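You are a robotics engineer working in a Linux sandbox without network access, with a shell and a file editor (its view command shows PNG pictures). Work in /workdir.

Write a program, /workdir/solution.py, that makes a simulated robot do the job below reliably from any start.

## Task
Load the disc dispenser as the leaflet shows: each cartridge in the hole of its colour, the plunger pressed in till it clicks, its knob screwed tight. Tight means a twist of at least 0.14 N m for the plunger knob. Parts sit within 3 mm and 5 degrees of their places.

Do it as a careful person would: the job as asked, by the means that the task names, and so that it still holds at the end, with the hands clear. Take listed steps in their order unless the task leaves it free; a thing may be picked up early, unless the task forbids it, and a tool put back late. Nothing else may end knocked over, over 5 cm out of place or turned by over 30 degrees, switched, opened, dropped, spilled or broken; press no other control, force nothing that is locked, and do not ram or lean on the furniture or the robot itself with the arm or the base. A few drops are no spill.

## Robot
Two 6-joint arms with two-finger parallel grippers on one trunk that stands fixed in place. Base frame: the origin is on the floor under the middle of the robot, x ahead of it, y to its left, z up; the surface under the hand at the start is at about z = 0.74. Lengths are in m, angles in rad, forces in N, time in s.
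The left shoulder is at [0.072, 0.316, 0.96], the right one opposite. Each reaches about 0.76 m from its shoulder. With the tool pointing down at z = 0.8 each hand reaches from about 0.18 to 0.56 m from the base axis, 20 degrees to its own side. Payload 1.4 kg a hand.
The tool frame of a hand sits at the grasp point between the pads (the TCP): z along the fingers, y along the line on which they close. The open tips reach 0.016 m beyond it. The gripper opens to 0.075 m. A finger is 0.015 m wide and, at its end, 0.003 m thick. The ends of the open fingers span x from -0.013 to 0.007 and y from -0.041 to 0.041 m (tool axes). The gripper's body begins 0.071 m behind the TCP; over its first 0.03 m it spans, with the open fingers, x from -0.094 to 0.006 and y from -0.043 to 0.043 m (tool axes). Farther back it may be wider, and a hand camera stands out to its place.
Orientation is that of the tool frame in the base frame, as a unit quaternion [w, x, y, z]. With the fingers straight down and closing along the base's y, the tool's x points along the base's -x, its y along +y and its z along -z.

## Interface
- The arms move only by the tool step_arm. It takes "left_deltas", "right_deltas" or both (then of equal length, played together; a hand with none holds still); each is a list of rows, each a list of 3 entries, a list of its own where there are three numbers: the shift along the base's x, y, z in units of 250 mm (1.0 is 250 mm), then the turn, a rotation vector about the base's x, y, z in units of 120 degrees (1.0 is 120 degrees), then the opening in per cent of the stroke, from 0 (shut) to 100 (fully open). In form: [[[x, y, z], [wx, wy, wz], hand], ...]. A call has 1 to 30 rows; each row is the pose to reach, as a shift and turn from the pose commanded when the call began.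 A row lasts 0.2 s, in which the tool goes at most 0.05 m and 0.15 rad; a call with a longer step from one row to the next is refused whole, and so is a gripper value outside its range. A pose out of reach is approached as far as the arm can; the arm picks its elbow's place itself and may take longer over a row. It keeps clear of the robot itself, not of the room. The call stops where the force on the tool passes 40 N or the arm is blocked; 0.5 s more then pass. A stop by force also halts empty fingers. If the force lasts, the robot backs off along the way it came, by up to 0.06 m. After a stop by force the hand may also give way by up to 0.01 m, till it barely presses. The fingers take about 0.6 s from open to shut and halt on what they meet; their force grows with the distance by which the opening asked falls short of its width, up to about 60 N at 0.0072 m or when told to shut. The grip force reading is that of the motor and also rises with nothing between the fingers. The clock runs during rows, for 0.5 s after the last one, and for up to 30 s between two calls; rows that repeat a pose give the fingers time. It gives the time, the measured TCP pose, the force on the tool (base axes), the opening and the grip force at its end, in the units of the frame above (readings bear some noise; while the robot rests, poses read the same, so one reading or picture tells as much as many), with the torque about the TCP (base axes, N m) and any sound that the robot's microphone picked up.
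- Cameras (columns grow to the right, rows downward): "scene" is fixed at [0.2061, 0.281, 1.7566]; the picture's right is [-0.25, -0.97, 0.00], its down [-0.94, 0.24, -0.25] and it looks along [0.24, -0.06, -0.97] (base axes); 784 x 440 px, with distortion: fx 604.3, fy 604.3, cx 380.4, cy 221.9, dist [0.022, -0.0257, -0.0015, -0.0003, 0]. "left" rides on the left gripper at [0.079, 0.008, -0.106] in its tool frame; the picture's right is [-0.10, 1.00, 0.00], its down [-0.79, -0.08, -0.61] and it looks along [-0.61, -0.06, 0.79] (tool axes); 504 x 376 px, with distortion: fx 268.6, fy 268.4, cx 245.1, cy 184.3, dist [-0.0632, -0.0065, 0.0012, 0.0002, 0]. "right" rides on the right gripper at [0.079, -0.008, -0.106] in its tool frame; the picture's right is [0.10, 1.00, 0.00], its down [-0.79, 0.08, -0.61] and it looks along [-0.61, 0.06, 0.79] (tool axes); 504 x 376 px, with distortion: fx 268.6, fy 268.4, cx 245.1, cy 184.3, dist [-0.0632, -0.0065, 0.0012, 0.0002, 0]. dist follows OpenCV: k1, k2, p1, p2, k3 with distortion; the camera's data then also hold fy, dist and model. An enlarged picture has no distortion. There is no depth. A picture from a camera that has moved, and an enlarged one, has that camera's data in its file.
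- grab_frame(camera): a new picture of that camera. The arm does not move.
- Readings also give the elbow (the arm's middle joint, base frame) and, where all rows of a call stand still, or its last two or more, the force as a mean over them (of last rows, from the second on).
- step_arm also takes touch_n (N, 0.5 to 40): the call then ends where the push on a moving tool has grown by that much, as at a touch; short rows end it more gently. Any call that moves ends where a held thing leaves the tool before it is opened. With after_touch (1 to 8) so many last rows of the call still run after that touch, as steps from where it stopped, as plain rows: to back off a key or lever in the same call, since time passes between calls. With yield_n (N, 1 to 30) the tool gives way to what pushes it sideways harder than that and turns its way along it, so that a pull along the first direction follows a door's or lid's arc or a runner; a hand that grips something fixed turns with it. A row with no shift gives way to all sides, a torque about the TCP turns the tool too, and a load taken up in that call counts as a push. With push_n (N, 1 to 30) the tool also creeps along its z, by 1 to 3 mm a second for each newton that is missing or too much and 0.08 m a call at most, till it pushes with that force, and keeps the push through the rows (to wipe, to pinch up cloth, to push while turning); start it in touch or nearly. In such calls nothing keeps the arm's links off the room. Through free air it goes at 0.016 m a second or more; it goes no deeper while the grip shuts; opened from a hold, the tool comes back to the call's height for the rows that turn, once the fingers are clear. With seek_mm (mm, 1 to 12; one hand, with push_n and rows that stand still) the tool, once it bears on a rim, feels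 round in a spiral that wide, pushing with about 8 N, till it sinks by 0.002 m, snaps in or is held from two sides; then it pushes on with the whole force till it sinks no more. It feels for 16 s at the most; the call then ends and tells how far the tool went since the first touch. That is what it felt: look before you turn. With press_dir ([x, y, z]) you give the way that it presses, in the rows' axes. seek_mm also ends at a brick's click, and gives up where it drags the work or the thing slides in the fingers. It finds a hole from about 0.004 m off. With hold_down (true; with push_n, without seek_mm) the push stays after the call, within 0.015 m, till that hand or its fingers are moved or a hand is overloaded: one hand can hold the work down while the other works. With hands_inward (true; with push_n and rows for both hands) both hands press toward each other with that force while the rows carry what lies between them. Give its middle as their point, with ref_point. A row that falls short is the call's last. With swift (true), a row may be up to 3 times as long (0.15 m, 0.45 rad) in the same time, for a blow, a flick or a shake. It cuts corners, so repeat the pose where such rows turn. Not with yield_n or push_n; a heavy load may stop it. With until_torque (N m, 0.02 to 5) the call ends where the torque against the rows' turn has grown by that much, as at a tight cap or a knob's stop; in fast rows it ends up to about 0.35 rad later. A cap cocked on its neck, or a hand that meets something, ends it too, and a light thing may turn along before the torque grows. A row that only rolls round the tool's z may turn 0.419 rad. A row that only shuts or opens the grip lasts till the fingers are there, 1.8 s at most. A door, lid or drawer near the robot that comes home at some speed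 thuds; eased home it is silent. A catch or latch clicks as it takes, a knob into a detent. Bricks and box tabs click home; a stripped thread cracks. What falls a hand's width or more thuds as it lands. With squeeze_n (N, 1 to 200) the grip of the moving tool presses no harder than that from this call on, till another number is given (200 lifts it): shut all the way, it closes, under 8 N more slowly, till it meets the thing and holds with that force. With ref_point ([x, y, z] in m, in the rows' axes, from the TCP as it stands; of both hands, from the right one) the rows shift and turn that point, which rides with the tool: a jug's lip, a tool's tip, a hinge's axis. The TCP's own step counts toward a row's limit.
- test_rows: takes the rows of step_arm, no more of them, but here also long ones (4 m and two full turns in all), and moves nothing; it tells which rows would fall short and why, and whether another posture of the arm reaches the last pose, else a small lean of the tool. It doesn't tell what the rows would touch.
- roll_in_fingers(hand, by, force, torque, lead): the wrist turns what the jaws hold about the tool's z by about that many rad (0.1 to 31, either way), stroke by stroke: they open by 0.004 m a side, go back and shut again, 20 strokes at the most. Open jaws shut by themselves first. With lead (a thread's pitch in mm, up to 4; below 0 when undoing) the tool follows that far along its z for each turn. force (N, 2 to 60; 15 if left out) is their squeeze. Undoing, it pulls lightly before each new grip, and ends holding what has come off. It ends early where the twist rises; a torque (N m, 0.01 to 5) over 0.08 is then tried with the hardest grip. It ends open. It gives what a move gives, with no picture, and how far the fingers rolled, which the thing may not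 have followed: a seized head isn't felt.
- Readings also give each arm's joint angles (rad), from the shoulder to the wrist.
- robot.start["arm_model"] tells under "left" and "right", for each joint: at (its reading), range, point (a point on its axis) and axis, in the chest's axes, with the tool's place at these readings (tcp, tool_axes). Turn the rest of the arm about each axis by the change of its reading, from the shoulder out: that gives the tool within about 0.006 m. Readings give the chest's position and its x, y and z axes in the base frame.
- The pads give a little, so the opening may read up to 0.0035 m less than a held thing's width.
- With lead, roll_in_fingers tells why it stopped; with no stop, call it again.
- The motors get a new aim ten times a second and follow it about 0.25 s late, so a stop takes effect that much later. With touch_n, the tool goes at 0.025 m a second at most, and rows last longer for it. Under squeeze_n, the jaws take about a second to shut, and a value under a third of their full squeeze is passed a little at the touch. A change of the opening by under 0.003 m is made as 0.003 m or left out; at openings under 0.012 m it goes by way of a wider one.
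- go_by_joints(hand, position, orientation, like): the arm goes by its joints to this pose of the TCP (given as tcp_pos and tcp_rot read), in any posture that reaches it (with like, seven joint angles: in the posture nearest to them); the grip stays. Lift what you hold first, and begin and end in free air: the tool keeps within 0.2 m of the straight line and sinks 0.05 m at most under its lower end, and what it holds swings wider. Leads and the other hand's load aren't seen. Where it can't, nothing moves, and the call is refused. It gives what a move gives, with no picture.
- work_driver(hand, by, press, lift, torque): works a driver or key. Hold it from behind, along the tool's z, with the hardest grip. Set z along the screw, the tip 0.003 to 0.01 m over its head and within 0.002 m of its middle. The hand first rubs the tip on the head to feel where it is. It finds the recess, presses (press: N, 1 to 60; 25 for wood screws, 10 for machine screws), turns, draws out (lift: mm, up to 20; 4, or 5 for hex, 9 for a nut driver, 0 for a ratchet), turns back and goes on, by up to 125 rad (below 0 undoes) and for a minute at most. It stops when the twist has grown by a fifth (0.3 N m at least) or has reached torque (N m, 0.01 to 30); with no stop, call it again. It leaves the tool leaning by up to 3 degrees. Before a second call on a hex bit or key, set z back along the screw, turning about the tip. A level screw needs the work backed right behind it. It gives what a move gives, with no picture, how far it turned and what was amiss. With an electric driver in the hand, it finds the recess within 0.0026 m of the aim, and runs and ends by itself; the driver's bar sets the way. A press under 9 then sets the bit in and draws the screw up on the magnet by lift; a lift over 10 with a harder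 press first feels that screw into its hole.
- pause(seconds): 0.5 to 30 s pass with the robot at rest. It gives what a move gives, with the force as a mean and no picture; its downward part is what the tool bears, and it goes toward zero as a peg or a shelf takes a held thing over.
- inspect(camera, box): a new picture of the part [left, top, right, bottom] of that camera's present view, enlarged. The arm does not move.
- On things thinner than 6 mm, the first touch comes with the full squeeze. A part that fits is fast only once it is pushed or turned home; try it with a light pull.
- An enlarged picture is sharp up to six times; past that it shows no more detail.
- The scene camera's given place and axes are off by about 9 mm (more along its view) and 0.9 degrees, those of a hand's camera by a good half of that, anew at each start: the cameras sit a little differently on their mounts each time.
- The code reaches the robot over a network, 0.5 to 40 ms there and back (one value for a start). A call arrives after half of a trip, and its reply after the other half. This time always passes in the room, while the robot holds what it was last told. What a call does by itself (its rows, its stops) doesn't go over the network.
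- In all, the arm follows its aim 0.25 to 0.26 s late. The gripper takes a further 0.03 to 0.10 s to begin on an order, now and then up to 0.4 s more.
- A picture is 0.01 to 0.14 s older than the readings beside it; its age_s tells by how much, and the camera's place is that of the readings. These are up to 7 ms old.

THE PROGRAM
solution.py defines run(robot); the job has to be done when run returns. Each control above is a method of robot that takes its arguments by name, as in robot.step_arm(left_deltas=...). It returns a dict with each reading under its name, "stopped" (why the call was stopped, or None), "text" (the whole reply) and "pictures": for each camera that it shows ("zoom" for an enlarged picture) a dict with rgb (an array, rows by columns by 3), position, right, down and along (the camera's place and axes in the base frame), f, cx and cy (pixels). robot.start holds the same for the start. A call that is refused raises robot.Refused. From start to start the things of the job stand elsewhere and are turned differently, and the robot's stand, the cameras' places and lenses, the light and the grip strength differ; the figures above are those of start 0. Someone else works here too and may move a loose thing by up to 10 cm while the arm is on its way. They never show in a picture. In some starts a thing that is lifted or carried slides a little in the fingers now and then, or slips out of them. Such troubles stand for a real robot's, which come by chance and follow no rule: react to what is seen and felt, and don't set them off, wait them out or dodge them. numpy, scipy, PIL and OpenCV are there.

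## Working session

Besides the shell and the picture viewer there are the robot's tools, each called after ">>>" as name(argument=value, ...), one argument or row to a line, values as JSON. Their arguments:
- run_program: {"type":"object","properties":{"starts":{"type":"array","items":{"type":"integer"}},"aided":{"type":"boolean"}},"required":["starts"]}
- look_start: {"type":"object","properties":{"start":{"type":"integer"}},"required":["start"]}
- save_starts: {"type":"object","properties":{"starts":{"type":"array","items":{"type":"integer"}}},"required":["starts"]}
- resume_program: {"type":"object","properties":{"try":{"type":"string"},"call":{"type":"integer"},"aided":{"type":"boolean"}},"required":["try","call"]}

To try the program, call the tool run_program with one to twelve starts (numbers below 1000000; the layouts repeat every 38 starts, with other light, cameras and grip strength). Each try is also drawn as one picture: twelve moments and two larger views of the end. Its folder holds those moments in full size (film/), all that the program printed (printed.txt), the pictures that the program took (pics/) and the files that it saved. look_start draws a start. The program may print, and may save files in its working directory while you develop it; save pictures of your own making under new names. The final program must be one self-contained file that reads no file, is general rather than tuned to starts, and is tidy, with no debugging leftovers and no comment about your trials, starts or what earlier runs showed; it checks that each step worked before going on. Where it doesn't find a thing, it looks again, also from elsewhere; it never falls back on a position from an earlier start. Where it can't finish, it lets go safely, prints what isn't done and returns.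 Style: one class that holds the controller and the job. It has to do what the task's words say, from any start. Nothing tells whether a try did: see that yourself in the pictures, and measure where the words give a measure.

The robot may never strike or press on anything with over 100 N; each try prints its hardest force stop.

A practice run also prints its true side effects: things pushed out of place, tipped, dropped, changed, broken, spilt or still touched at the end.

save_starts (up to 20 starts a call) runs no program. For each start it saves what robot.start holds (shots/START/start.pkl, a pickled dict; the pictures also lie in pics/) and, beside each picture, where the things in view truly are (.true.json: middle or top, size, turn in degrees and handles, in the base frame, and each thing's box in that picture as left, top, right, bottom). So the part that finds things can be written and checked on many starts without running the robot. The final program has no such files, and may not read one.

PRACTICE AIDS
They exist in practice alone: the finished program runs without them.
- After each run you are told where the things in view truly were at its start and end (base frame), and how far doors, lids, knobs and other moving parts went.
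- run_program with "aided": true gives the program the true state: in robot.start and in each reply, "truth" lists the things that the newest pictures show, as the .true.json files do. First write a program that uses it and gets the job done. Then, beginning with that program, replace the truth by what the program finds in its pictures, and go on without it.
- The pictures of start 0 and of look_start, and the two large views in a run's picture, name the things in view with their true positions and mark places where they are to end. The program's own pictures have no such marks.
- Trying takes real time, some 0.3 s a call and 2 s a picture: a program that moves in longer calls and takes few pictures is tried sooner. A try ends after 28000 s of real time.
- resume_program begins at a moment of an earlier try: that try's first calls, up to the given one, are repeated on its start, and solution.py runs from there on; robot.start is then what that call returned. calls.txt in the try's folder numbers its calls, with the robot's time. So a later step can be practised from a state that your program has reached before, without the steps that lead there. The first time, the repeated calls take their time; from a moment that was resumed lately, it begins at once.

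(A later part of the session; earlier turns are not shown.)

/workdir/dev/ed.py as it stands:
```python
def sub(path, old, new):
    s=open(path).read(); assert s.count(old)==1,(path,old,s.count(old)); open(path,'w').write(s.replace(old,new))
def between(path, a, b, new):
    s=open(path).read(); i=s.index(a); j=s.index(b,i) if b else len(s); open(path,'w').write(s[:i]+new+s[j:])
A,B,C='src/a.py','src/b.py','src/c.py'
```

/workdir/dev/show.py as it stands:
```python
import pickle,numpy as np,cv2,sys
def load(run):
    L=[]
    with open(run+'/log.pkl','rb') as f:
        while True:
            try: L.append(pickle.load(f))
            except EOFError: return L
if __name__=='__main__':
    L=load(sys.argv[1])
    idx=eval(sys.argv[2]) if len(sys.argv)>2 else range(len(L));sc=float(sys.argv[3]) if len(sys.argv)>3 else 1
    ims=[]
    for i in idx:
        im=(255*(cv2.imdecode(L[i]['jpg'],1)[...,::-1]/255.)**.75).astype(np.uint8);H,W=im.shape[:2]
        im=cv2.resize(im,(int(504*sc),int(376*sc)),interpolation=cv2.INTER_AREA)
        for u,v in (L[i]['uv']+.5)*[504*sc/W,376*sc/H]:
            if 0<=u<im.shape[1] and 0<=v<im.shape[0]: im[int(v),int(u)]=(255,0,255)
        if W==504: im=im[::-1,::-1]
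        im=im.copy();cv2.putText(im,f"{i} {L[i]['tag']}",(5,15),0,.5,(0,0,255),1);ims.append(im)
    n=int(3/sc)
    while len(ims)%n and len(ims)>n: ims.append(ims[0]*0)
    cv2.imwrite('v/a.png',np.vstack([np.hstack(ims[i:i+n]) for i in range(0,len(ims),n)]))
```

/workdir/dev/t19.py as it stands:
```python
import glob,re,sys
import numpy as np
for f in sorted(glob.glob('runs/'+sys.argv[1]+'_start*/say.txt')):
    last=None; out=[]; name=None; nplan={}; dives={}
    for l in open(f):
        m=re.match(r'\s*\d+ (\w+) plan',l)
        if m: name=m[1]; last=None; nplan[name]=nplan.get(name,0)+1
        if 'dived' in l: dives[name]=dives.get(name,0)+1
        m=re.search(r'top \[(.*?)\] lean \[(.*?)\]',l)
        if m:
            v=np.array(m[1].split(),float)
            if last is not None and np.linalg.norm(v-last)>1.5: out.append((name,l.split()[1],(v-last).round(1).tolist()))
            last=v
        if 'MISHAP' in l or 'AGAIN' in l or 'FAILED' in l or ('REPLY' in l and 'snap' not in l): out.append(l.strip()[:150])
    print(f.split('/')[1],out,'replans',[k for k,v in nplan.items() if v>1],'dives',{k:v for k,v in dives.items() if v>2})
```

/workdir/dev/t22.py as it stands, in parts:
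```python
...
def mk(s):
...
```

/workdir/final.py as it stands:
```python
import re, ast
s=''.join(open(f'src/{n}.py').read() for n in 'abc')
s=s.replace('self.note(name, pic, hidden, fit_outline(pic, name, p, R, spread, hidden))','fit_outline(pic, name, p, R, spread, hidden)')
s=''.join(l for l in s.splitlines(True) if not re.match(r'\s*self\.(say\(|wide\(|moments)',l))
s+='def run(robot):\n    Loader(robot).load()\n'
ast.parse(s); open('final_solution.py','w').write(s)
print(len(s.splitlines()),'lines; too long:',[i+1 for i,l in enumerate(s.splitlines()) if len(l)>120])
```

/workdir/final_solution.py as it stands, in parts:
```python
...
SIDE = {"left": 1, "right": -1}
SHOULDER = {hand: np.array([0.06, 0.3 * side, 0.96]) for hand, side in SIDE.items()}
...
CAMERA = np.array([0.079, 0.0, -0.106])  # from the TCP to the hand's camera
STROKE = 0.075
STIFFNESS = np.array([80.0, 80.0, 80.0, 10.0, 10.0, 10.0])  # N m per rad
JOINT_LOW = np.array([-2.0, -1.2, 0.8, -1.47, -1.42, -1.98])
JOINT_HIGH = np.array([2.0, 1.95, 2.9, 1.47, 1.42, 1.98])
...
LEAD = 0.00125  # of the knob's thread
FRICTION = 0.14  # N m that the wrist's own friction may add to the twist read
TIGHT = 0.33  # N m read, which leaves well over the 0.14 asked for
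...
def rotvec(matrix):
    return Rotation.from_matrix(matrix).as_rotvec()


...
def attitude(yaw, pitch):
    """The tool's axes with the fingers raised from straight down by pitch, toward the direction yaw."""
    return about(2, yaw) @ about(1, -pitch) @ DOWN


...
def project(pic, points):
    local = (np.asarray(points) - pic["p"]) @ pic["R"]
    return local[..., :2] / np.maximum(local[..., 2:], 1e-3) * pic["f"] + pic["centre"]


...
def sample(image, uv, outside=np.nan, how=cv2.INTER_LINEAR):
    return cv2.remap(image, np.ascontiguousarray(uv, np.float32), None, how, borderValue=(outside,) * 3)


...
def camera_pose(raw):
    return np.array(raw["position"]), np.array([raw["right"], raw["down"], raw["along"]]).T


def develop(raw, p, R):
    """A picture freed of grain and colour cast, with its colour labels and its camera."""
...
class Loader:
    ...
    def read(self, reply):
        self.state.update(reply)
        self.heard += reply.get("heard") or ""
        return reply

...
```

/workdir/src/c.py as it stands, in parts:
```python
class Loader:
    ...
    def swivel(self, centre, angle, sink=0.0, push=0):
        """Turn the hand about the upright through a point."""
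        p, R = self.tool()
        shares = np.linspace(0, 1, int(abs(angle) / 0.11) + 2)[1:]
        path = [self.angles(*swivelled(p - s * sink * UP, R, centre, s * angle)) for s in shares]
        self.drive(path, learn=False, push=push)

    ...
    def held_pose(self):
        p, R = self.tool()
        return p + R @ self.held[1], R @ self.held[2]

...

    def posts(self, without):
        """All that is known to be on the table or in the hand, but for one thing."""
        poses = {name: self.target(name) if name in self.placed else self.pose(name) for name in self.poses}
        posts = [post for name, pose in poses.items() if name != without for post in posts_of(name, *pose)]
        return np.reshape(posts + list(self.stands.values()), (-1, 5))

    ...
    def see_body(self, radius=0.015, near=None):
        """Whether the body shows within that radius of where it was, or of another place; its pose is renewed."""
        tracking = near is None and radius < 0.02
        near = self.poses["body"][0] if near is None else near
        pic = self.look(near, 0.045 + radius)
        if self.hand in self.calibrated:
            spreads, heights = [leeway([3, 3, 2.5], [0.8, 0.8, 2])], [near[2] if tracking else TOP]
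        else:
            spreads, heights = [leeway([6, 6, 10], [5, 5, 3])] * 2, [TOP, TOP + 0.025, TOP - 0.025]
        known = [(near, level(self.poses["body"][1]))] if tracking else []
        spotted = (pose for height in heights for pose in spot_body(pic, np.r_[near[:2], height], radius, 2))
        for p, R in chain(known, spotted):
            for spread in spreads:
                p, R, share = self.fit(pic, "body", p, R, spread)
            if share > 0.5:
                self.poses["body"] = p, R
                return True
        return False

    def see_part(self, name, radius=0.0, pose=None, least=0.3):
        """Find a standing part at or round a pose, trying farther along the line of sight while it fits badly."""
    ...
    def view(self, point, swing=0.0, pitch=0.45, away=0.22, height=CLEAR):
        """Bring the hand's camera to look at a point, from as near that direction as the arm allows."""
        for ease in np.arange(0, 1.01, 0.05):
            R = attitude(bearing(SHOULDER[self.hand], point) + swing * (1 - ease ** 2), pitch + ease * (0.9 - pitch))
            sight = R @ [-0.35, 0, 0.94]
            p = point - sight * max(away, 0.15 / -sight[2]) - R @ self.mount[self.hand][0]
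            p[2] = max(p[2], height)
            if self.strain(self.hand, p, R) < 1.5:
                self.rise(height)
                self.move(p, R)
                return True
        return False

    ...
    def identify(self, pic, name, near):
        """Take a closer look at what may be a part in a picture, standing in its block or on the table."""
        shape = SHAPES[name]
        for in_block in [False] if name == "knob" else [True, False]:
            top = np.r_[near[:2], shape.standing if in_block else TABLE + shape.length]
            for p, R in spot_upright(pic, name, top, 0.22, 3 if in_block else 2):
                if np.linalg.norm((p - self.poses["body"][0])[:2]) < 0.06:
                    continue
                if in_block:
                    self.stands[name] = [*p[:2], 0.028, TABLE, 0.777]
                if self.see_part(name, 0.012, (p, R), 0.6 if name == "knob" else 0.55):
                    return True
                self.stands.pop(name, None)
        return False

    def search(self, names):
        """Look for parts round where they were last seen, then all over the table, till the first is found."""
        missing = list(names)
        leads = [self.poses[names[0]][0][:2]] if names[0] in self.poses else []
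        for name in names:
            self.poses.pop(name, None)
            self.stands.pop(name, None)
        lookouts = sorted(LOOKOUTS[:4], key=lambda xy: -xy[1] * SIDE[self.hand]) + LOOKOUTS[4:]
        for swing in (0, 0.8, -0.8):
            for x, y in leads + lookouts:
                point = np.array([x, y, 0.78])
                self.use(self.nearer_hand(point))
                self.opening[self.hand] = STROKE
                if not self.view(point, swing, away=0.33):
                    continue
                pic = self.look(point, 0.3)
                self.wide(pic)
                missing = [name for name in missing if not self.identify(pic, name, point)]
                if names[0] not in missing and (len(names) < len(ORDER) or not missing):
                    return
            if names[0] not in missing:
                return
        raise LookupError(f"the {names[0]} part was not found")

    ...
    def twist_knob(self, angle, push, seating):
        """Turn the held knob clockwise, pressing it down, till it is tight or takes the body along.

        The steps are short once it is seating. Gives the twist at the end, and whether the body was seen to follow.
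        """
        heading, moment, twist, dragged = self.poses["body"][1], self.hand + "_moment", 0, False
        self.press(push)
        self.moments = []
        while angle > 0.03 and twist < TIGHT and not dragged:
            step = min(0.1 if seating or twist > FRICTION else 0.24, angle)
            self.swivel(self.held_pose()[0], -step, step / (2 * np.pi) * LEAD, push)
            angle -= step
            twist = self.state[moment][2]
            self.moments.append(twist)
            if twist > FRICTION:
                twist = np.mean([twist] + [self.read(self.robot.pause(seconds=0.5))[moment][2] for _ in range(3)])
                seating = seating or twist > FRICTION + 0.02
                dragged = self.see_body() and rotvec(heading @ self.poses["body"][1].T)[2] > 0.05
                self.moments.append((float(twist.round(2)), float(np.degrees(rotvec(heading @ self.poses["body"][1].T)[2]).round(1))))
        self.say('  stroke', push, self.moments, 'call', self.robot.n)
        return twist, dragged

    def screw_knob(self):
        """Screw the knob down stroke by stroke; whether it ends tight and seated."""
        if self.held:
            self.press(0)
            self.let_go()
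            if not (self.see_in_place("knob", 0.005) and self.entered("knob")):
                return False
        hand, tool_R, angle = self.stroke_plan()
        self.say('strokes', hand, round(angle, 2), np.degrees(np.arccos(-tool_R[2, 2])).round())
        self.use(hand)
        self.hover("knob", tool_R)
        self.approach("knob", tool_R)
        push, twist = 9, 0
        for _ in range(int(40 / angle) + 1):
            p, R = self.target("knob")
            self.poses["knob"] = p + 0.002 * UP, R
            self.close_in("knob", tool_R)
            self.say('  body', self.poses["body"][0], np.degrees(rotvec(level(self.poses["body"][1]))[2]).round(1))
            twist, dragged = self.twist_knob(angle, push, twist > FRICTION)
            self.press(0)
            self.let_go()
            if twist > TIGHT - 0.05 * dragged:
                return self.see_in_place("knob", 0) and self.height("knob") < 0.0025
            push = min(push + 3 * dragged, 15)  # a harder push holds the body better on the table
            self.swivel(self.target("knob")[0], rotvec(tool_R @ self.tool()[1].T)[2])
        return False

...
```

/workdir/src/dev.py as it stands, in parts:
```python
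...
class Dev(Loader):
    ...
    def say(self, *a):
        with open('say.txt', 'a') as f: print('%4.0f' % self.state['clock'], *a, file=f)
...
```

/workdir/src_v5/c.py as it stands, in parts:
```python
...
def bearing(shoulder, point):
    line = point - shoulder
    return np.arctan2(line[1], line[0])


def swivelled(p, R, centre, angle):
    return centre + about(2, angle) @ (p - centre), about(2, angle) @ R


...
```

```bash
cd /workdir; python3 dev/t19.py 027; tail -32 runs/027_start37/say.txt | cut -c1-200; tail -22 runs/027_start36/say.txt | cut -c1-250
```

```text
027_start34 ['106   AGAIN green', '276   AGAIN purple', '449   AGAIN plunger', '597   AGAIN knob'] replans ['green', 'purple', 'plunger', 'knob'] dives {}
027_start35 ['108   AGAIN green', '280   AGAIN purple', '440   AGAIN plunger', '582   AGAIN knob'] replans ['green', 'purple', 'plunger', 'knob'] dives {}
027_start36 ['109   AGAIN green', '272   AGAIN purple', '466   AGAIN plunger', '612   AGAIN knob'] replans ['green', 'purple', 'plunger', 'knob'] dives {}
027_start37 ['121   AGAIN green', '303   AGAIN purple', ('orange', 'sunk', [1.0, 0.1, 1.3]), '472   AGAIN plunger', '557   AGAIN knob', '580   MISHAP the knob part is out of reach call 522', '585   MISHAP the knob part is out of reach call 527', '595   MISHAP the knob part is out of reach call 535', '604   MISHAP the knob part is out of reach call 543', '613   MISHAP the knob part is out of reach call 551', '622   MISHAP the knob part is out of reach call 559', '631   MISHAP the knob part is out of reach call 567', "631 FAILED RuntimeError('the knob part could not be put in place: the knob part is out of reach') Traceback (most recent call last):"] replans ['green', 'purple', 'plunger'] dives {}
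 540   set down at [ 0.35  -0.25   0.771]
 546     down [ 0.3486 -0.2503  0.7981] top [-5.2  0.2 -5.7] lean [0.7 0.1] #409
 548     down [ 0.3481 -0.2504  0.7788] top [-5.2  0.2 -5.6] lean [0.6 0.1] #410
 550     down [ 0.3518 -0.2493  0.7708] top [-5.2  0.2 -5.6] lean [-0.5 -0.1] #412
 557   AGAIN knob
 560     wide #414
 563     wide #415
 566     wide #428
 574     wide #439
 580     wide #440
 580   MISHAP the knob part is out of reach call 522
 585     wide #447
 585   MISHAP the knob part is out of reach call 527
 595     wide #450
 595   MISHAP the knob part is out of reach call 535
 604     wide #455
 604   MISHAP the knob part is out of reach call 543
 613     wide #460
 613   MISHAP the knob part is out of reach call 551
 622     wide #465
 622   MISHAP the knob part is out of reach call 559
 631     wide #470
 631   MISHAP the knob part is out of reach call 567
 631 FAILED RuntimeError('the knob part could not be put in place: the knob part is out of reach') Traceback (most recent call last):
  File "solution.py", line 1308, in load
    self.persist(name)
    ~~~~~~~~~~~~^^^^^^
  File "solution.py", line 1294, in persist
    raise RuntimeError(f"the {name} part could not be put in place: {reason}")
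RuntimeError: the knob part could not be put in place: the knob part is out of reach

 636 end real 650 cpu 37 {'left': (array([-2., -4.,  9., -7., -1.,  6.]), array([ 5., 23., 13., 18., 12.,  7.])), 'right': (array([ 4., -0., -3., -1., -2., -6.]), array([ 6., 19., 19., 13., 11., 10.])
 871   body [ 0.4859 -0.0194  0.8258] 36.9
 891   stroke 9 [0.06, 0.09, 0.09, 0.11, 0.11, 0.05, 0.11, 0.05, 0.06] call 713
 905   gripped 1 [ 0.4 -0.4 -0.2] 0.0386
 905   body [ 0.4865 -0.0197  0.8262] 36.7
 926   stroke 9 [0.03, 0.09, 0.1, 0.09, 0.04, 0.07, 0.07, 0.03, 0.07] call 731
 938   gripped 0 [-0.2  0.   0.2] 0.0386
 938   body [ 0.4862 -0.0196  0.8257] 36.6
 958   stroke 9 [0.12, 0.1, 0.1, 0.07, 0.03, 0.08, 0.06, 0.07, 0.03] call 747
 973   gripped 1 [-1.1  0.7 -0. ] 0.0391
 973   body [ 0.4848 -0.0176  0.8259] 37.0
 993   stroke 9 [0.1, 0.04, 0.08, 0.04, 0.05, 0.06, 0.1, 0.07, 0.08] call 765
1008   gripped 1 [1.1 0.1 1.8] 0.0386
1008   body [ 0.4866 -0.02    0.8261] 36.5
1028   stroke 9 [0.09, 0.11, 0.09, 0.13, 0.04, 0.09, 0.09, 0.05, 0.05] call 783
1040   gripped 0 [-0.8  0.9  0.3] 0.0386
1040   body [ 0.4866 -0.02    0.8263] 36.5
1061   stroke 9 [0.09, 0.04, 0.09, 0.08, 0.09, 0.05, 0.07, 0.14, 0.11] call 799
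1075   gripped 1 [-1.   1.4  0.2] 0.0389
1075   body [ 0.48   -0.0125  0.8259] 29.1
1087   stroke 9 [0.3, (0.32, 0.3), 0.55, (0.51, 1.0)] call 818
1093   placed 0.3
1098 end real 1150 cpu 57 {'left': (array([ 0., -2.,  2., -3.,  1., -3.]), array([ 7., 17., 16., 14., 11., 11.])), 'right': (array([  3.,   7., -18.,  12.,   1.,   1.]), array([ 6., 26., 17.,  9., 13., 11.]))}
```

```bash
cd /workdir; ls runs/027_start37; python3 - <<'E'
import glob,re
for f in sorted(glob.glob('runs/02[1-7]_start*/say.txt')):
    L=open(f).read().splitlines()
    b=[float(l.split()[-1]) for l in L if re.match(r'\s*\d+\s+body \[',l)]
    st=[l.split('stroke',1)[1].split('call')[0] for l in L if re.match(r'\s*\d+\s+stroke ',l)]
    if b: print(f.split('/')[1],len(b),round(b[-1]-b[0],1),st[-2][-42:] if len(st)>1 else '','|',st[-1][-110:] if st else '')
E
python3 dev/show.py runs/027_start37 "[413,414,415,427,428,438,439,440]" 0.6
```

```text
calls.txt
film
film.png
log.pkl
pics
printed.txt
say.txt
solution.py
texts.txt
021_start0 10 -31.6 0.12, 0.06, 0.07, 0.08, 0.06, 0.11, 0.04]  |  [0.03, 0.09, 0.09, 0.08, 0.08, 0.07, 0.04, 0.08, 0.03, 0.11, 0.05] 
021_start1 16 -0.9 0.08, 0.11, 0.09, 0.08, 0.06, 0.09, 0.09]  |  [0.11, 0.09, 0.03, 0.12, 0.05, 0.03, 0.04] 
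021_start12 16 -0.5 [0.06, 0.11, 0.09, 0.07, 0.08, 0.11, 0.1]  |  [0.09, 0.05, 0.06, 0.11, 0.11, 0.09, 0.08] 
021_start18 13 -3.5 0.06, 0.15, 0.07, 0.11, 0.06, 0.05, 0.07]  |  [0.06, 0.09, 0.1, 0.1, 0.07, 0.12, 0.08, 0.05, 0.07] 
021_start29 19 -0.7  [0.1, 0.1, 0.04, 0.06, 0.1, 0.08]  |  [0.08, 0.02, 0.09, 0.03, 0.12, 0.18] 
021_start30 15 -0.4 0.09, 0.12, 0.09, 0.09, 0.09, 0.09, 0.08]  |  [0.11, 0.11, 0.12, 0.05, 0.13, 0.1, 0.14, 0.23] 
021_start5 10 -2.7  0.07, 0.07, 0.05, 0.07, 0.05, 0.1, 0.07]  |  [0.07, 0.11, 0.1, 0.06, 0.05, 0.06, 0.04, 0.08, 0.09, 0.08, 0.06] 
021_start6 10 -0.3  0.09, 0.05, 0.1, 0.08, 0.08, 0.11, 0.12]  |  [0.09, 0.11, 0.09, 0.09, 0.1, 0.1, 0.06, 0.07, 0.08, 0.09, 0.06] 
021_start8 15 -0.7 , 0.08, 0.06, 0.1, 0.1, 0.07, 0.08, 0.02]  |  [0.07, 0.07, 0.06, 0.06, 0.07, 0.11, 0.08, 0.03] 
021_start9 10 -1.5 , 0.06, 0.1, 0.08, 0.11, 0.04, 0.09, 0.1]  |  [0.07, 0.08, 0.1, 0.13, 0.06, 0.07, 0.07, 0.07, 0.1, 0.08, 0.04] 
023_start0 11 -5.3 .2), 0.18, (0.17, 2.4), 0.25, (0.2, 5.1)]  |  12 [0.47, (0.41, 0.2)] 
023_start11 11 -0.4 0.1, 0.09, 0.13, 0.12, 0.29, (0.25, 0.3)]  |  9 [0.3, (0.29, 0.1), 0.56, (0.55, 0.6)] 
023_start14 11 -10.0 1), 0.27, (0.28, 0.4), 0.22, (0.22, 3.4)]  |  12 [0.76, (0.73, 2.9)] 
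023_start16 13 -0.2  0.09, 0.07, 0.05, 0.07, 0.1, 0.06, 0.04]  |  9 [0.08, 0.1, 0.12, 0.04, 0.1, 0.23, (0.24, 0.2), 0.27, (0.25, 0.2), 0.3, (0.25, 0.2), 0.39, (0.37, 0.3)] 
023_start17 12 -3.5  9 [0.18, (0.14, 0.2), 0.25, (0.18, 3.6)]  |  12 [0.56, (0.52, 1.1)] 
023_start18 15 -0.1  0.1, 0.08, 0.06, 0.08, 0.11, 0.07, 0.06]  |  9 [0.12, 0.24, (0.25, 0.1), 0.29, (0.26, 0.1), 0.3, (0.28, 0.1), 0.41, (0.38, 0.1)] 
023_start19 14 -0.1  0.07, 0.05, 0.1, 0.11, 0.08, 0.02, 0.03]  |  9 [0.1, 0.24, (0.24, 0.2), 0.25, (0.27, 0.3), 0.29, (0.31, 0.3), 0.42, (0.4, 1.9)] 
023_start20 11 0.0 .16, (0.12, -0.1), 0.1, 0.04, 0.07, 0.11]  | 14, 0.14, 0.14, 0.17, (0.19, 0.1), 0.27, (0.22, 0.1), 0.26, (0.25, 0.2), 0.28, (0.28, 0.1), 0.4, (0.36, 0.7)] 
023_start21 11 -4.7 .1), 0.29, (0.3, 0.3), 0.15, (0.13, 4.8)]  |  12 [0.79, (0.78, 2.6)] 
023_start5 11 -3.5 .1), 0.34, (0.31, 0.2), 0.26, (0.2, 3.4)]  |  12 [0.75, (0.72, 9.5)] 
024_start10 11 -14.0 .3, (0.24, 0.1), 0.1, 0.33, (0.26, 13.6)]  |  12 [0.24, (0.2, 0.1), 0.62, (0.61, 0.3)] 
024_start14 11 -4.7 0.09, 0.11, 0.09, 0.06, 0.09, 0.09, 0.03]  | (0.16, -0.1), 0.22, (0.21, -0.1), 0.23, (0.24, 0.1), 0.29, (0.26, 0.1), 0.26, (0.23, 1.5), 0.54, (0.49, 4.4)] 
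024_start15 13 -0.2 0.1, 0.11, 0.15, (0.12, 0.2), 0.06, 0.07]  | .17, (0.16, 0.2), 0.19, (0.2, 0.1), 0.25, (0.24, 1.0), 0.3, (0.29, 1.5), 0.33, (0.31, 1.4), 0.41, (0.4, 2.4)] 
024_start22 11 -0.9 1), 0.33, (0.32, 0.2), 0.31, (0.27, 0.3)]  |  9 [0.32, (0.28, 0.1), 0.45, (0.38, 4.3)] 
024_start23 10 -0.5 0.07, 0.13, 0.06, 0.05, 0.08, 0.01, 0.07]  | (0.16, -0.1), 0.18, (0.19, -0.1), 0.27, (0.26, 0.0), 0.27, (0.26, 0.1), 0.28, (0.26, 0.2), 0.43, (0.39, 2.3)] 
024_start24 11 -0.1 4, 0.13, 0.12, 0.13, 0.1, 0.1, 0.1, 0.06]  | 0.04, 0.11, 0.13, 0.08, 0.1, 0.14, 0.24, (0.23, 0.1), 0.32, (0.3, 0.2), 0.26, (0.26, 0.1), 0.42, (0.38, 2.1)] 
024_start25 12 -0.7 , 0.12, 0.1, 0.08, 0.08, 0.1, 0.05, 0.09]  | 5, -0.2), 0.23, (0.22, -0.1), 0.23, (0.24, -0.1), 0.25, (0.26, -0.0), 0.29, (0.28, -0.1), 0.37, (0.36, -0.0)] 
024_start26 14 -0.7  0.1, 0.09, 0.06, 0.09, 0.09, 0.13, 0.04]  |  9 [0.12, 0.27, (0.28, -0.1), 0.31, (0.3, -0.1), 0.46, (0.44, 0.6)] 
024_start27 14 -0.4 , 0.13, 0.08, 0.1, 0.1, 0.04, 0.07, 0.05]  |  9 [0.08, 0.1, 0.22, (0.21, 0.1), 0.26, (0.26, 0.1), 0.26, (0.23, 0.7), 0.53, (0.5, 1.3)] 
024_start31 10 -0.1 0.09, 0.08, 0.06, 0.05, 0.06, 0.08, 0.07]  | 0.12, 0.04, 0.09, 0.05, 0.06, 0.1, 0.18, (0.16, 0.1), 0.16, (0.14, 0.2), 0.28, (0.25, 0.2), 0.43, (0.4, 0.3)] 
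024_start32 11 -0.8  0.09, 0.07, 0.1, 0.06, 0.11, 0.07, 0.05]  |  9 [0.08, 0.25, (0.21, -0.1), 0.27, (0.26, -0.1), 0.25, (0.27, 0.0), 0.29, (0.27, -0.0), 0.46, (0.44, 1.5)] 
025_start28 11 -3.7 1), 0.29, (0.23, 1.2), 0.31, (0.24, 3.5)]  |  12 [0.34, (0.32, 0.2), 0.66, (0.64, 0.4)] 
027_start34 11 -2.4 0), 0.28, (0.27, 0.1), 0.28, (0.29, 2.0)]  |  9 [0.34, (0.22, 0.4), 0.51, (0.49, 1.0)] 
027_start35 11 -4.8 2), 0.28, (0.24, 0.4), 0.23, (0.16, 4.4)]  |  12 [0.7, (0.67, 1.9)] 
027_start36 13 -8.5 0.09, 0.08, 0.09, 0.05, 0.07, 0.14, 0.11]  |  9 [0.3, (0.32, 0.3), 0.55, (0.51, 1.0)] 
```

View /workdir/v/a.png

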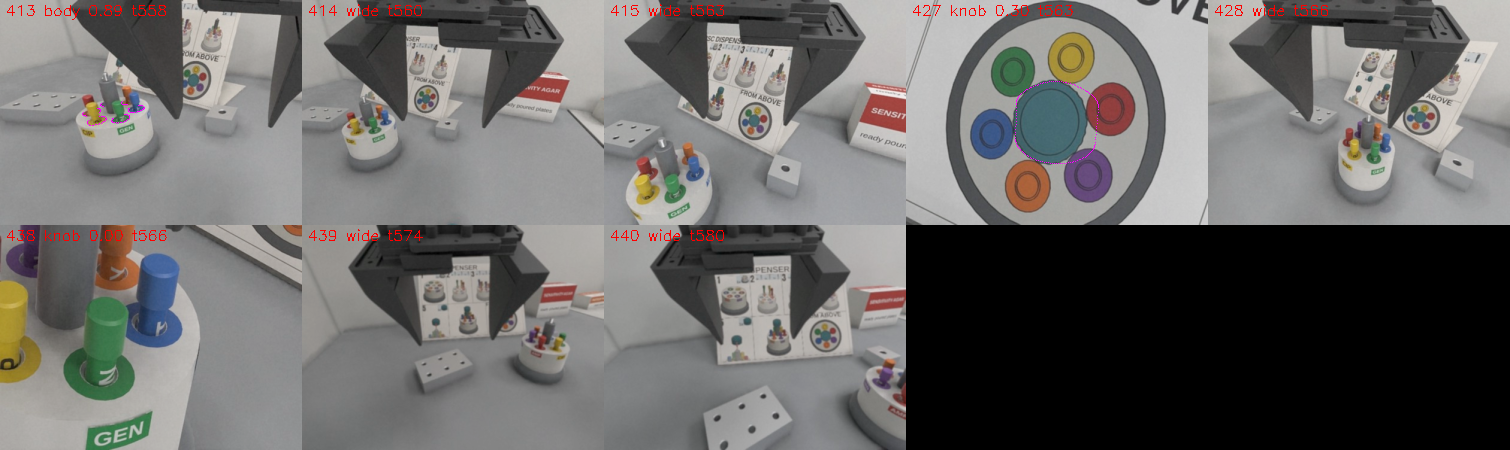

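```bash
cd /workdir; python3 - <<'E'
import pickle,numpy as np
np.set_printoptions(precision=3,suppress=True)
def load(f):
    L=[]
    with open(f,'rb') as h:
        while True:
            try: L.append(pickle.load(h))
            except EOFError: return L
L=load('runs/027_start37/log.pkl')
for i,e in enumerate(L):
    if i>=413: print(i,e['tag'],e['hand'],e['pose'][0] if 'pose' in e else '', e['p'])
E
python3 dev/show.py runs/027_start37 "[441,442,443,444,445,446,447,448,449]" 0.6
```

```text
413 body 0.89 t558 right [ 0.477 -0.021  0.823] [ 0.244 -0.286  1.   ]
414 wide t560 right  [ 0.264 -0.264  1.008]
415 wide t563 right  [ 0.393 -0.179  1.013]
416 knob 0.32 t563 right [ 0.768 -0.023  0.772] [ 0.393 -0.179  1.013]
417 knob 0.22 t563 right [ 0.769 -0.023  0.772] [ 0.393 -0.179  1.013]
418 knob 0.33 t563 right [ 0.769 -0.023  0.771] [ 0.393 -0.179  1.013]
419 knob 0.33 t563 right [ 0.77  -0.023  0.771] [ 0.393 -0.179  1.013]
420 knob 0.34 t563 right [ 0.76  -0.02   0.777] [ 0.393 -0.179  1.013]
421 knob 0.20 t563 right [ 0.79  -0.011  0.748] [ 0.393 -0.179  1.013]
422 knob 0.30 t563 right [ 0.775 -0.019  0.769] [ 0.393 -0.179  1.013]
423 knob 0.28 t563 right [ 0.772 -0.021  0.771] [ 0.393 -0.179  1.013]
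424 knob 0.32 t563 right [ 0.77  -0.023  0.771] [ 0.393 -0.179  1.013]
425 knob 0.26 t563 right [ 0.771 -0.022  0.771] [ 0.393 -0.179  1.013]
426 knob 0.33 t563 right [ 0.802 -0.006  0.751] [ 0.393 -0.179  1.013]
427 knob 0.30 t563 right [ 0.762 -0.026  0.777] [ 0.393 -0.179  1.013]
428 wide t566 right  [ 0.303 -0.133  1.008]
429 knob 0.00 t566 right [0.55  0.    0.771] [ 0.303 -0.133  1.008]
430 knob 0.00 t566 right [0.55  0.    0.771] [ 0.303 -0.133  1.008]
431 knob 0.00 t566 right [0.554 0.003 0.771] [ 0.303 -0.133  1.008]
432 knob 0.00 t566 right [0.55  0.    0.771] [ 0.303 -0.133  1.008]
433 knob 0.00 t566 right [0.554 0.003 0.771] [ 0.303 -0.133  1.008]
434 knob 0.00 t566 right [ 0.558 -0.016  0.771] [ 0.303 -0.133  1.008]
435 knob 0.00 t566 right [ 0.558 -0.016  0.771] [ 0.303 -0.133  1.008]
436 knob 0.00 t566 right [ 0.562 -0.013  0.771] [ 0.303 -0.133  1.008]
437 knob 0.00 t566 right [ 0.558 -0.016  0.771] [ 0.303 -0.133  1.008]
438 knob 0.00 t566 right [ 0.562 -0.013  0.771] [ 0.303 -0.133  1.008]
439 wide t574 left  [0.246 0.265 1.008]
440 wide t580 left  [0.386 0.241 1.009]
441 knob 0.45 t580 left [0.842 0.218 0.772] [0.386 0.241 1.009]
442 knob 0.50 t580 left [0.848 0.217 0.769] [0.386 0.241 1.009]
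443 knob 0.53 t580 left [0.85  0.215 0.768] [0.386 0.241 1.009]
444 knob 0.49 t580 left [0.847 0.217 0.769] [0.386 0.241 1.009]
445 knob 0.80 t580 left [0.872 0.215 0.756] [0.386 0.241 1.009]
446 body 0.91 t582 left [ 0.479 -0.02   0.821] [0.386 0.241 1.009]
447 wide t585 left  [0.525 0.25  0.953]
448 knob 0.85 t585 left [0.827 0.215 0.775] [0.525 0.25  0.953]
449 body 0.85 t591 left [ 0.481 -0.024  0.824] [0.317 0.114 1.018]
450 wide t595 left  [0.498 0.251 0.958]
451 knob 0.87 t595 left [0.833 0.213 0.775] [0.498 0.251 0.958]
452 body 0.00 t596 left [0.327 0.036 0.825] [0.498 0.251 0.958]
453 body 0.00 t596 left [0.339 0.018 0.825] [0.498 0.251 0.958]
454 body 0.95 t600 left [ 0.481 -0.024  0.824] [0.315 0.113 1.018]
455 wide t604 left  [0.505 0.25  0.955]
456 knob 0.87 t604 left [0.831 0.215 0.776] [0.505 0.25  0.955]
457 body 0.00 t605 left [0.335 0.014 0.825] [0.505 0.251 0.955]
458 body 0.00 t605 left [0.339 0.026 0.825] [0.505 0.251 0.955]
459 body 0.94 t609 left [ 0.481 -0.024  0.824] [0.315 0.113 1.019]
460 wide t613 left  [0.504 0.25  0.956]
461 knob 0.89 t613 left [0.832 0.214 0.776] [0.504 0.25  0.956]
462 body 0.00 t615 left [0.335 0.012 0.825] [0.504 0.25  0.956]
463 body 0.00 t615 left [0.339 0.024 0.825] [0.504 0.25  0.956]
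464 body 0.94 t618 left [ 0.481 -0.024  0.824] [0.319 0.111 1.019]
465 wide t622 left  [0.502 0.249 0.956]
466 knob 0.86 t622 left [0.832 0.213 0.776] [0.502 0.249 0.956]
467 body 0.00 t624 left [0.339 0.018 0.825] [0.502 0.249 0.956]
468 body 0.00 t624 left [0.327 0.038 0.825] [0.502 0.249 0.956]
469 body 0.93 t628 left [ 0.481 -0.024  0.824] [0.319 0.111 1.018]
470 wide t631 left  [0.505 0.25  0.956]
471 knob 0.85 t631 left [0.833 0.214 0.776] [0.505 0.25  0.956]
```

View /workdir/v/a.png

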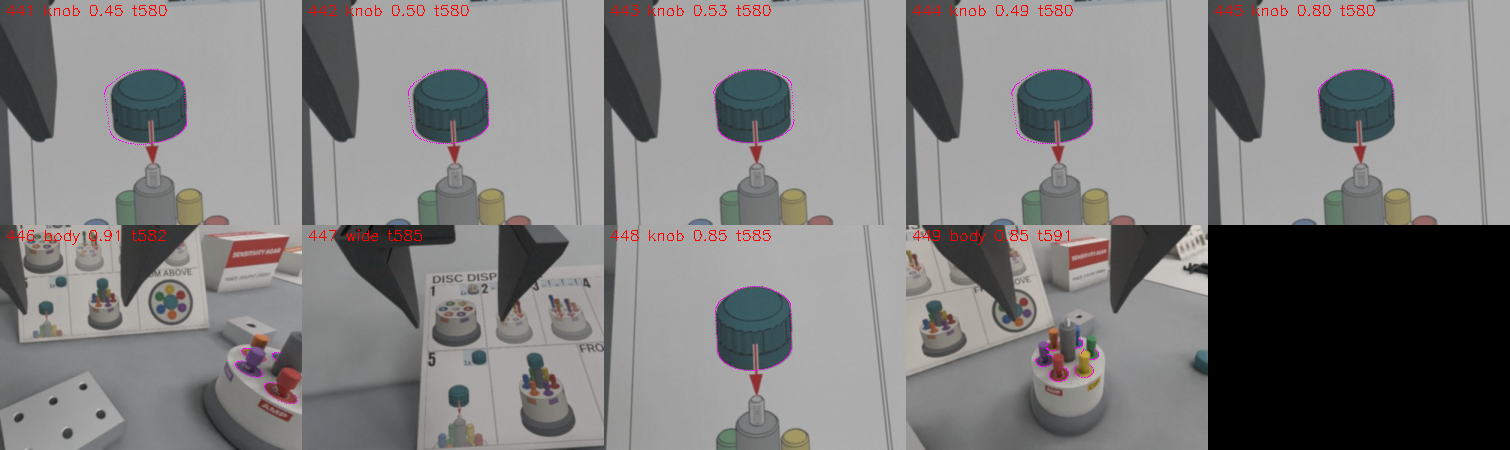

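```bash
cd /workdir; cat > dev/t23.py <<'E'
import sys; sys.path.insert(0,'dev')
from t22 import *
np.set_printoptions(precision=3,suppress=True)
tiles=[]
for s in range(38):
    x=mk(s); raw=x.lens['scene']; pic=develop(raw,*camera_pose(raw))
    g=np.stack(np.broadcast_arrays(np.arange(1.0,0.2,-0.003)[:,None],np.arange(0.6,-0.6,-0.003),0.76),-1)
    im=np.nan_to_num(sample(pic['image'],project(pic,g),0)).clip(0,255).astype(np.uint8)[...,::-1].copy()
    d=np.min([np.linalg.norm(g[...,:2]-SHOULDER[h][:2],axis=-1) for h in SIDE],0)
    im[np.abs(d-0.68)<0.002]=(0,0,255); cv2.putText(im,str(s),(5,20),0,.7,(0,255,255),2)
    tiles.append(im)
tiles+=[tiles[0]*0]*2
cv2.imwrite('v/a.png',np.vstack([np.hstack(tiles[i:i+5]) for i in range(0,20,5)]))
cv2.imwrite('v/b.png',np.vstack([np.hstack(tiles[i:i+5]) for i in range(20,40,5)]))
E
python3 final.py; python3 dev/t23.py
```

```text
1297 lines; too long: []
```

View /workdir/v/a.png

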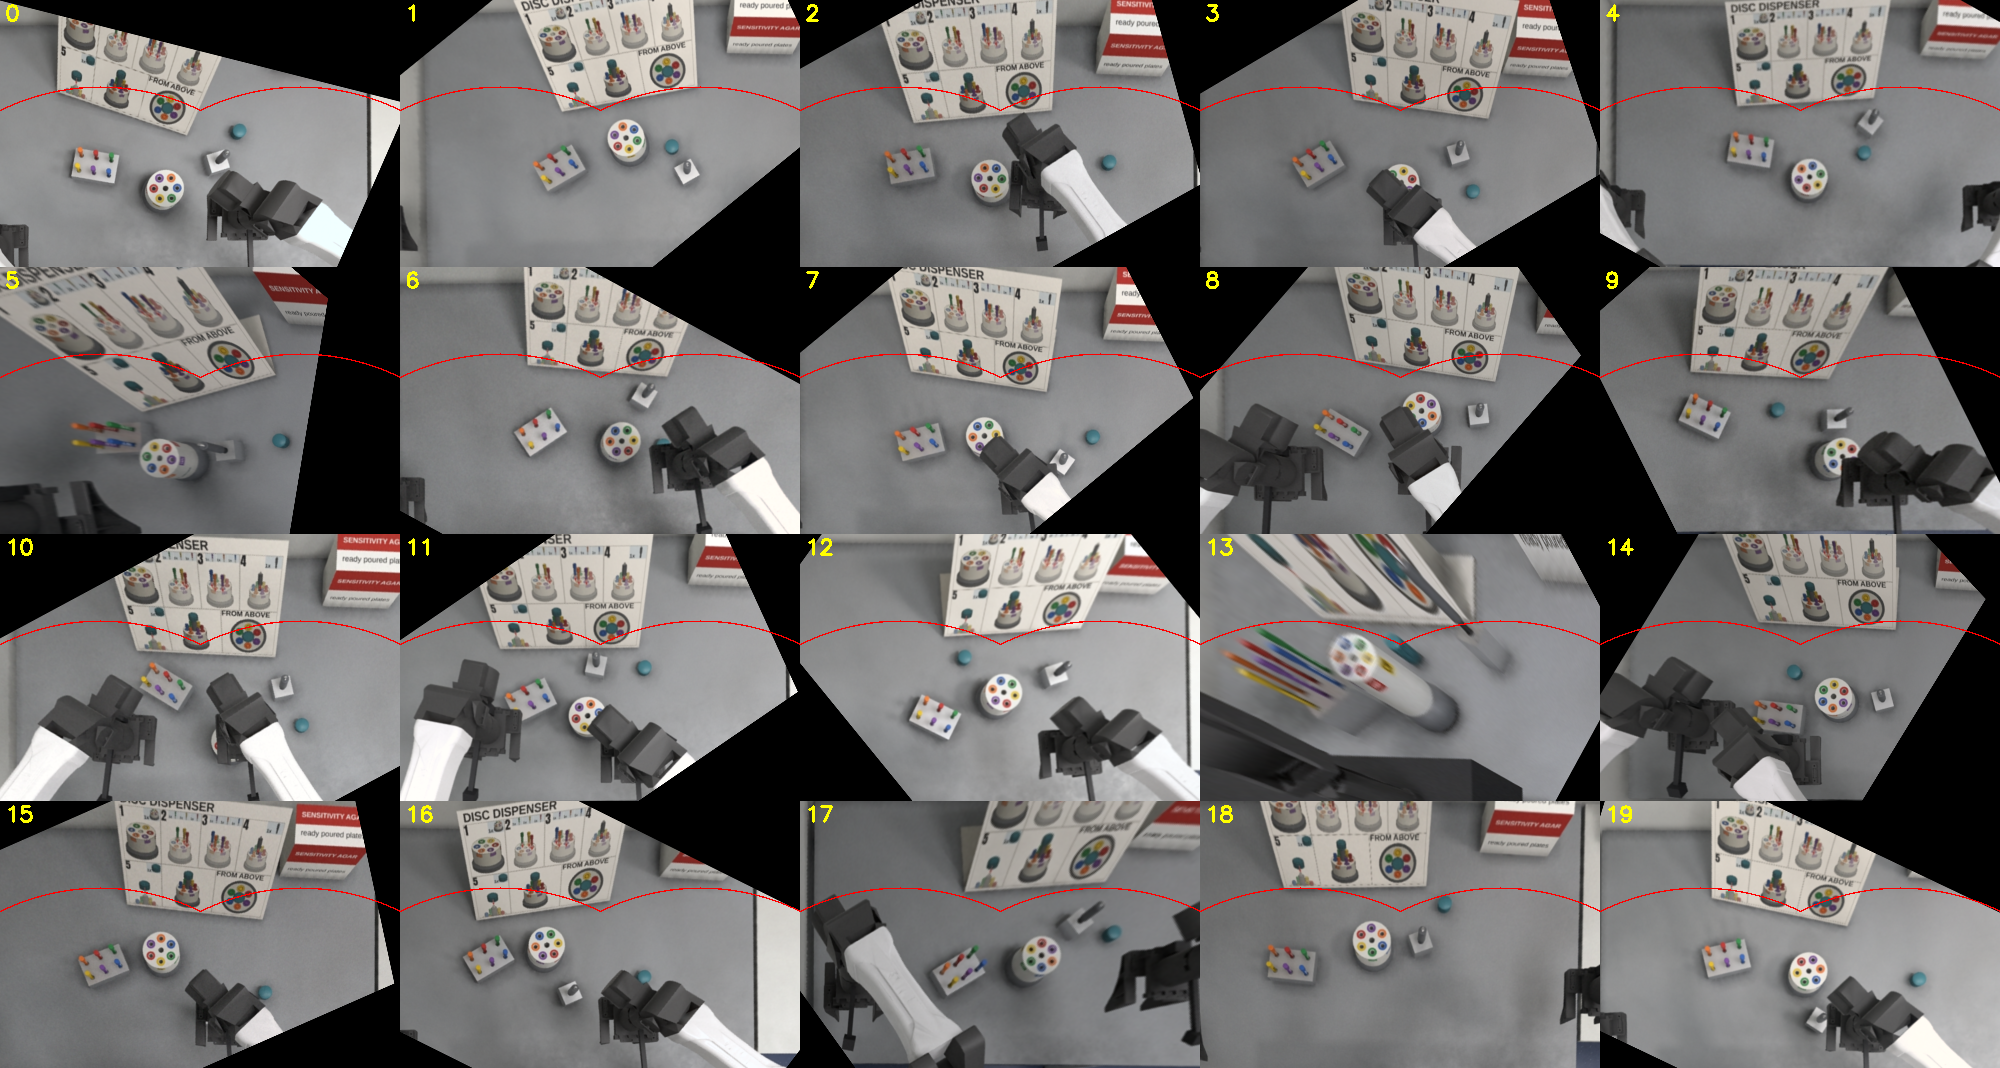

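View /workdir/v/b.png

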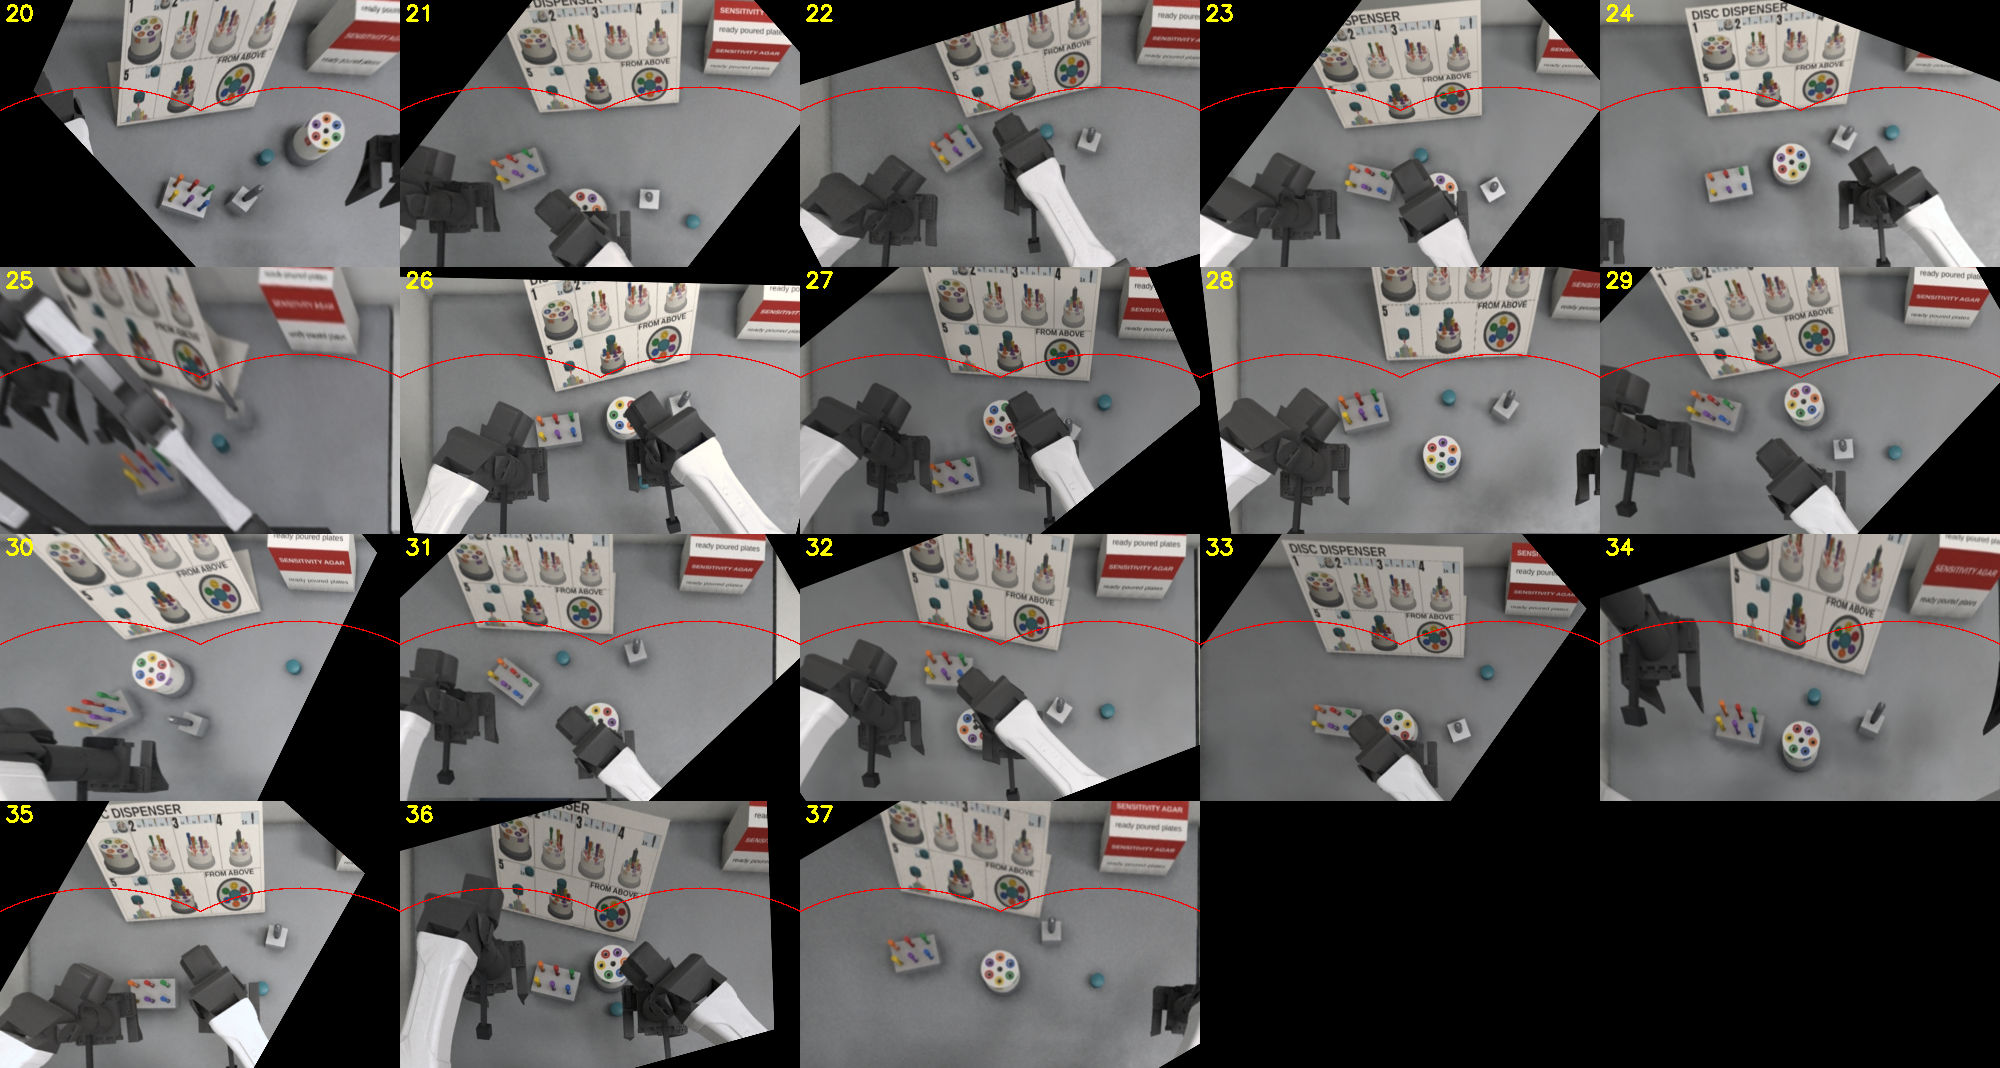

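```bash
cd /workdir; python3 - <<'E'
exec(open('dev/ed.py').read())
sub(A,'''STROKE = 0.075
''','''STROKE = 0.075
REACH = 0.69  # from a shoulder, on the level; what lies farther is no part but, say, its picture on the leaflet
''')
sub(A,'''def swivelled(''','''def within_reach(point):
    return any(np.hypot(*(point - shoulder)[:2]) < REACH for shoulder in SHOULDER.values())


def swivelled(''')
sub(C,'''        for ease in np.arange(0, 1.01, 0.05):
            R = attitude(bearing(SHOULDER[self.hand], point) + swing * (1 - ease ** 2), pitch + ease * (0.9 - pitch))
''','''        for ease, limit in product(np.arange(0, 1.01, 0.05), (0.9, 0)):
            R = attitude(bearing(SHOULDER[self.hand], point) + swing * (1 - ease ** 2), pitch + ease * (limit - pitch))
''')
sub(C,'''                if np.linalg.norm((p - self.poses["body"][0])[:2]) < 0.06:
                    continue
''','''                if np.linalg.norm((p - self.poses["body"][0])[:2]) < 0.06 or not within_reach(p):
                    continue
''')
sub(C,'''                if self.see_part(name, 0.012, (p, R), 0.6 if name == "knob" else 0.55):
                    return True
                self.stands.pop(name, None)
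''','''                least = 0.6 if name == "knob" else 0.55
                if self.see_part(name, 0.012, (p, R), least) and within_reach(self.poses[name][0]):
                    return True
                self.forget(name)
''')
sub(C,'''        for name in names:
            self.poses.pop(name, None)
            self.stands.pop(name, None)
''','''        for name in names:
            self.forget(name)
''')
sub(C,'''    def posts(self, without):''','''    def forget(self, name):
        self.poses.pop(name, None)
        self.stands.pop(name, None)

    def posts(self, without):''')
sub(C,'''            if share > 0.5:
                self.poses["body"] = p, R''','''            if share > 0.5 and within_reach(p):
                self.poses["body"] = p, R''')
between(C,'''        while angle > 0.03 and twist < TIGHT''','''        self.say('  stroke',''','''        while angle > 0.03 and twist < TIGHT and not dragged:
            step = min(0.1 if seating or twist > FRICTION else 0.21, angle)
            self.swivel(self.held_pose()[0], -step, step / (2 * np.pi) * LEAD, push)
            angle -= step
            twist = self.state[moment][2]
            self.moments.append(twist)
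            if twist > FRICTION:
                twist = np.mean([twist] + [self.read(self.robot.pause(seconds=0.5))[moment][2] for _ in range(3)])
                seating = seating or twist > FRICTION + 0.02
                self.moments.append((float(twist.round(2)),))
            dragged = self.see_body() and rotvec(heading @ self.poses["body"][1].T)[2] > 0.05
            self.moments.append('%.1f' % np.degrees(rotvec(heading @ self.poses["body"][1].T)[2]))
''')
sub(C,'''        push, twist = 9, 0
''','''        push, seating = 9, False
''')
sub(C,'''            twist, dragged = self.twist_knob(angle, push, twist > FRICTION)
''','''            twist, dragged = self.twist_knob(angle, push, seating)
            seating = dragged or twist > FRICTION
''')
E
sh build.sh; grep -n "see_part" src/c.py
```

```text
265:    def see_part(self, name, radius=0.0, pose=None, least=0.3):
298:            return self.see_part(name, radius)
369:                if self.see_part(name, 0.012, (p, R), least) and within_reach(self.poses[name][0]):
```

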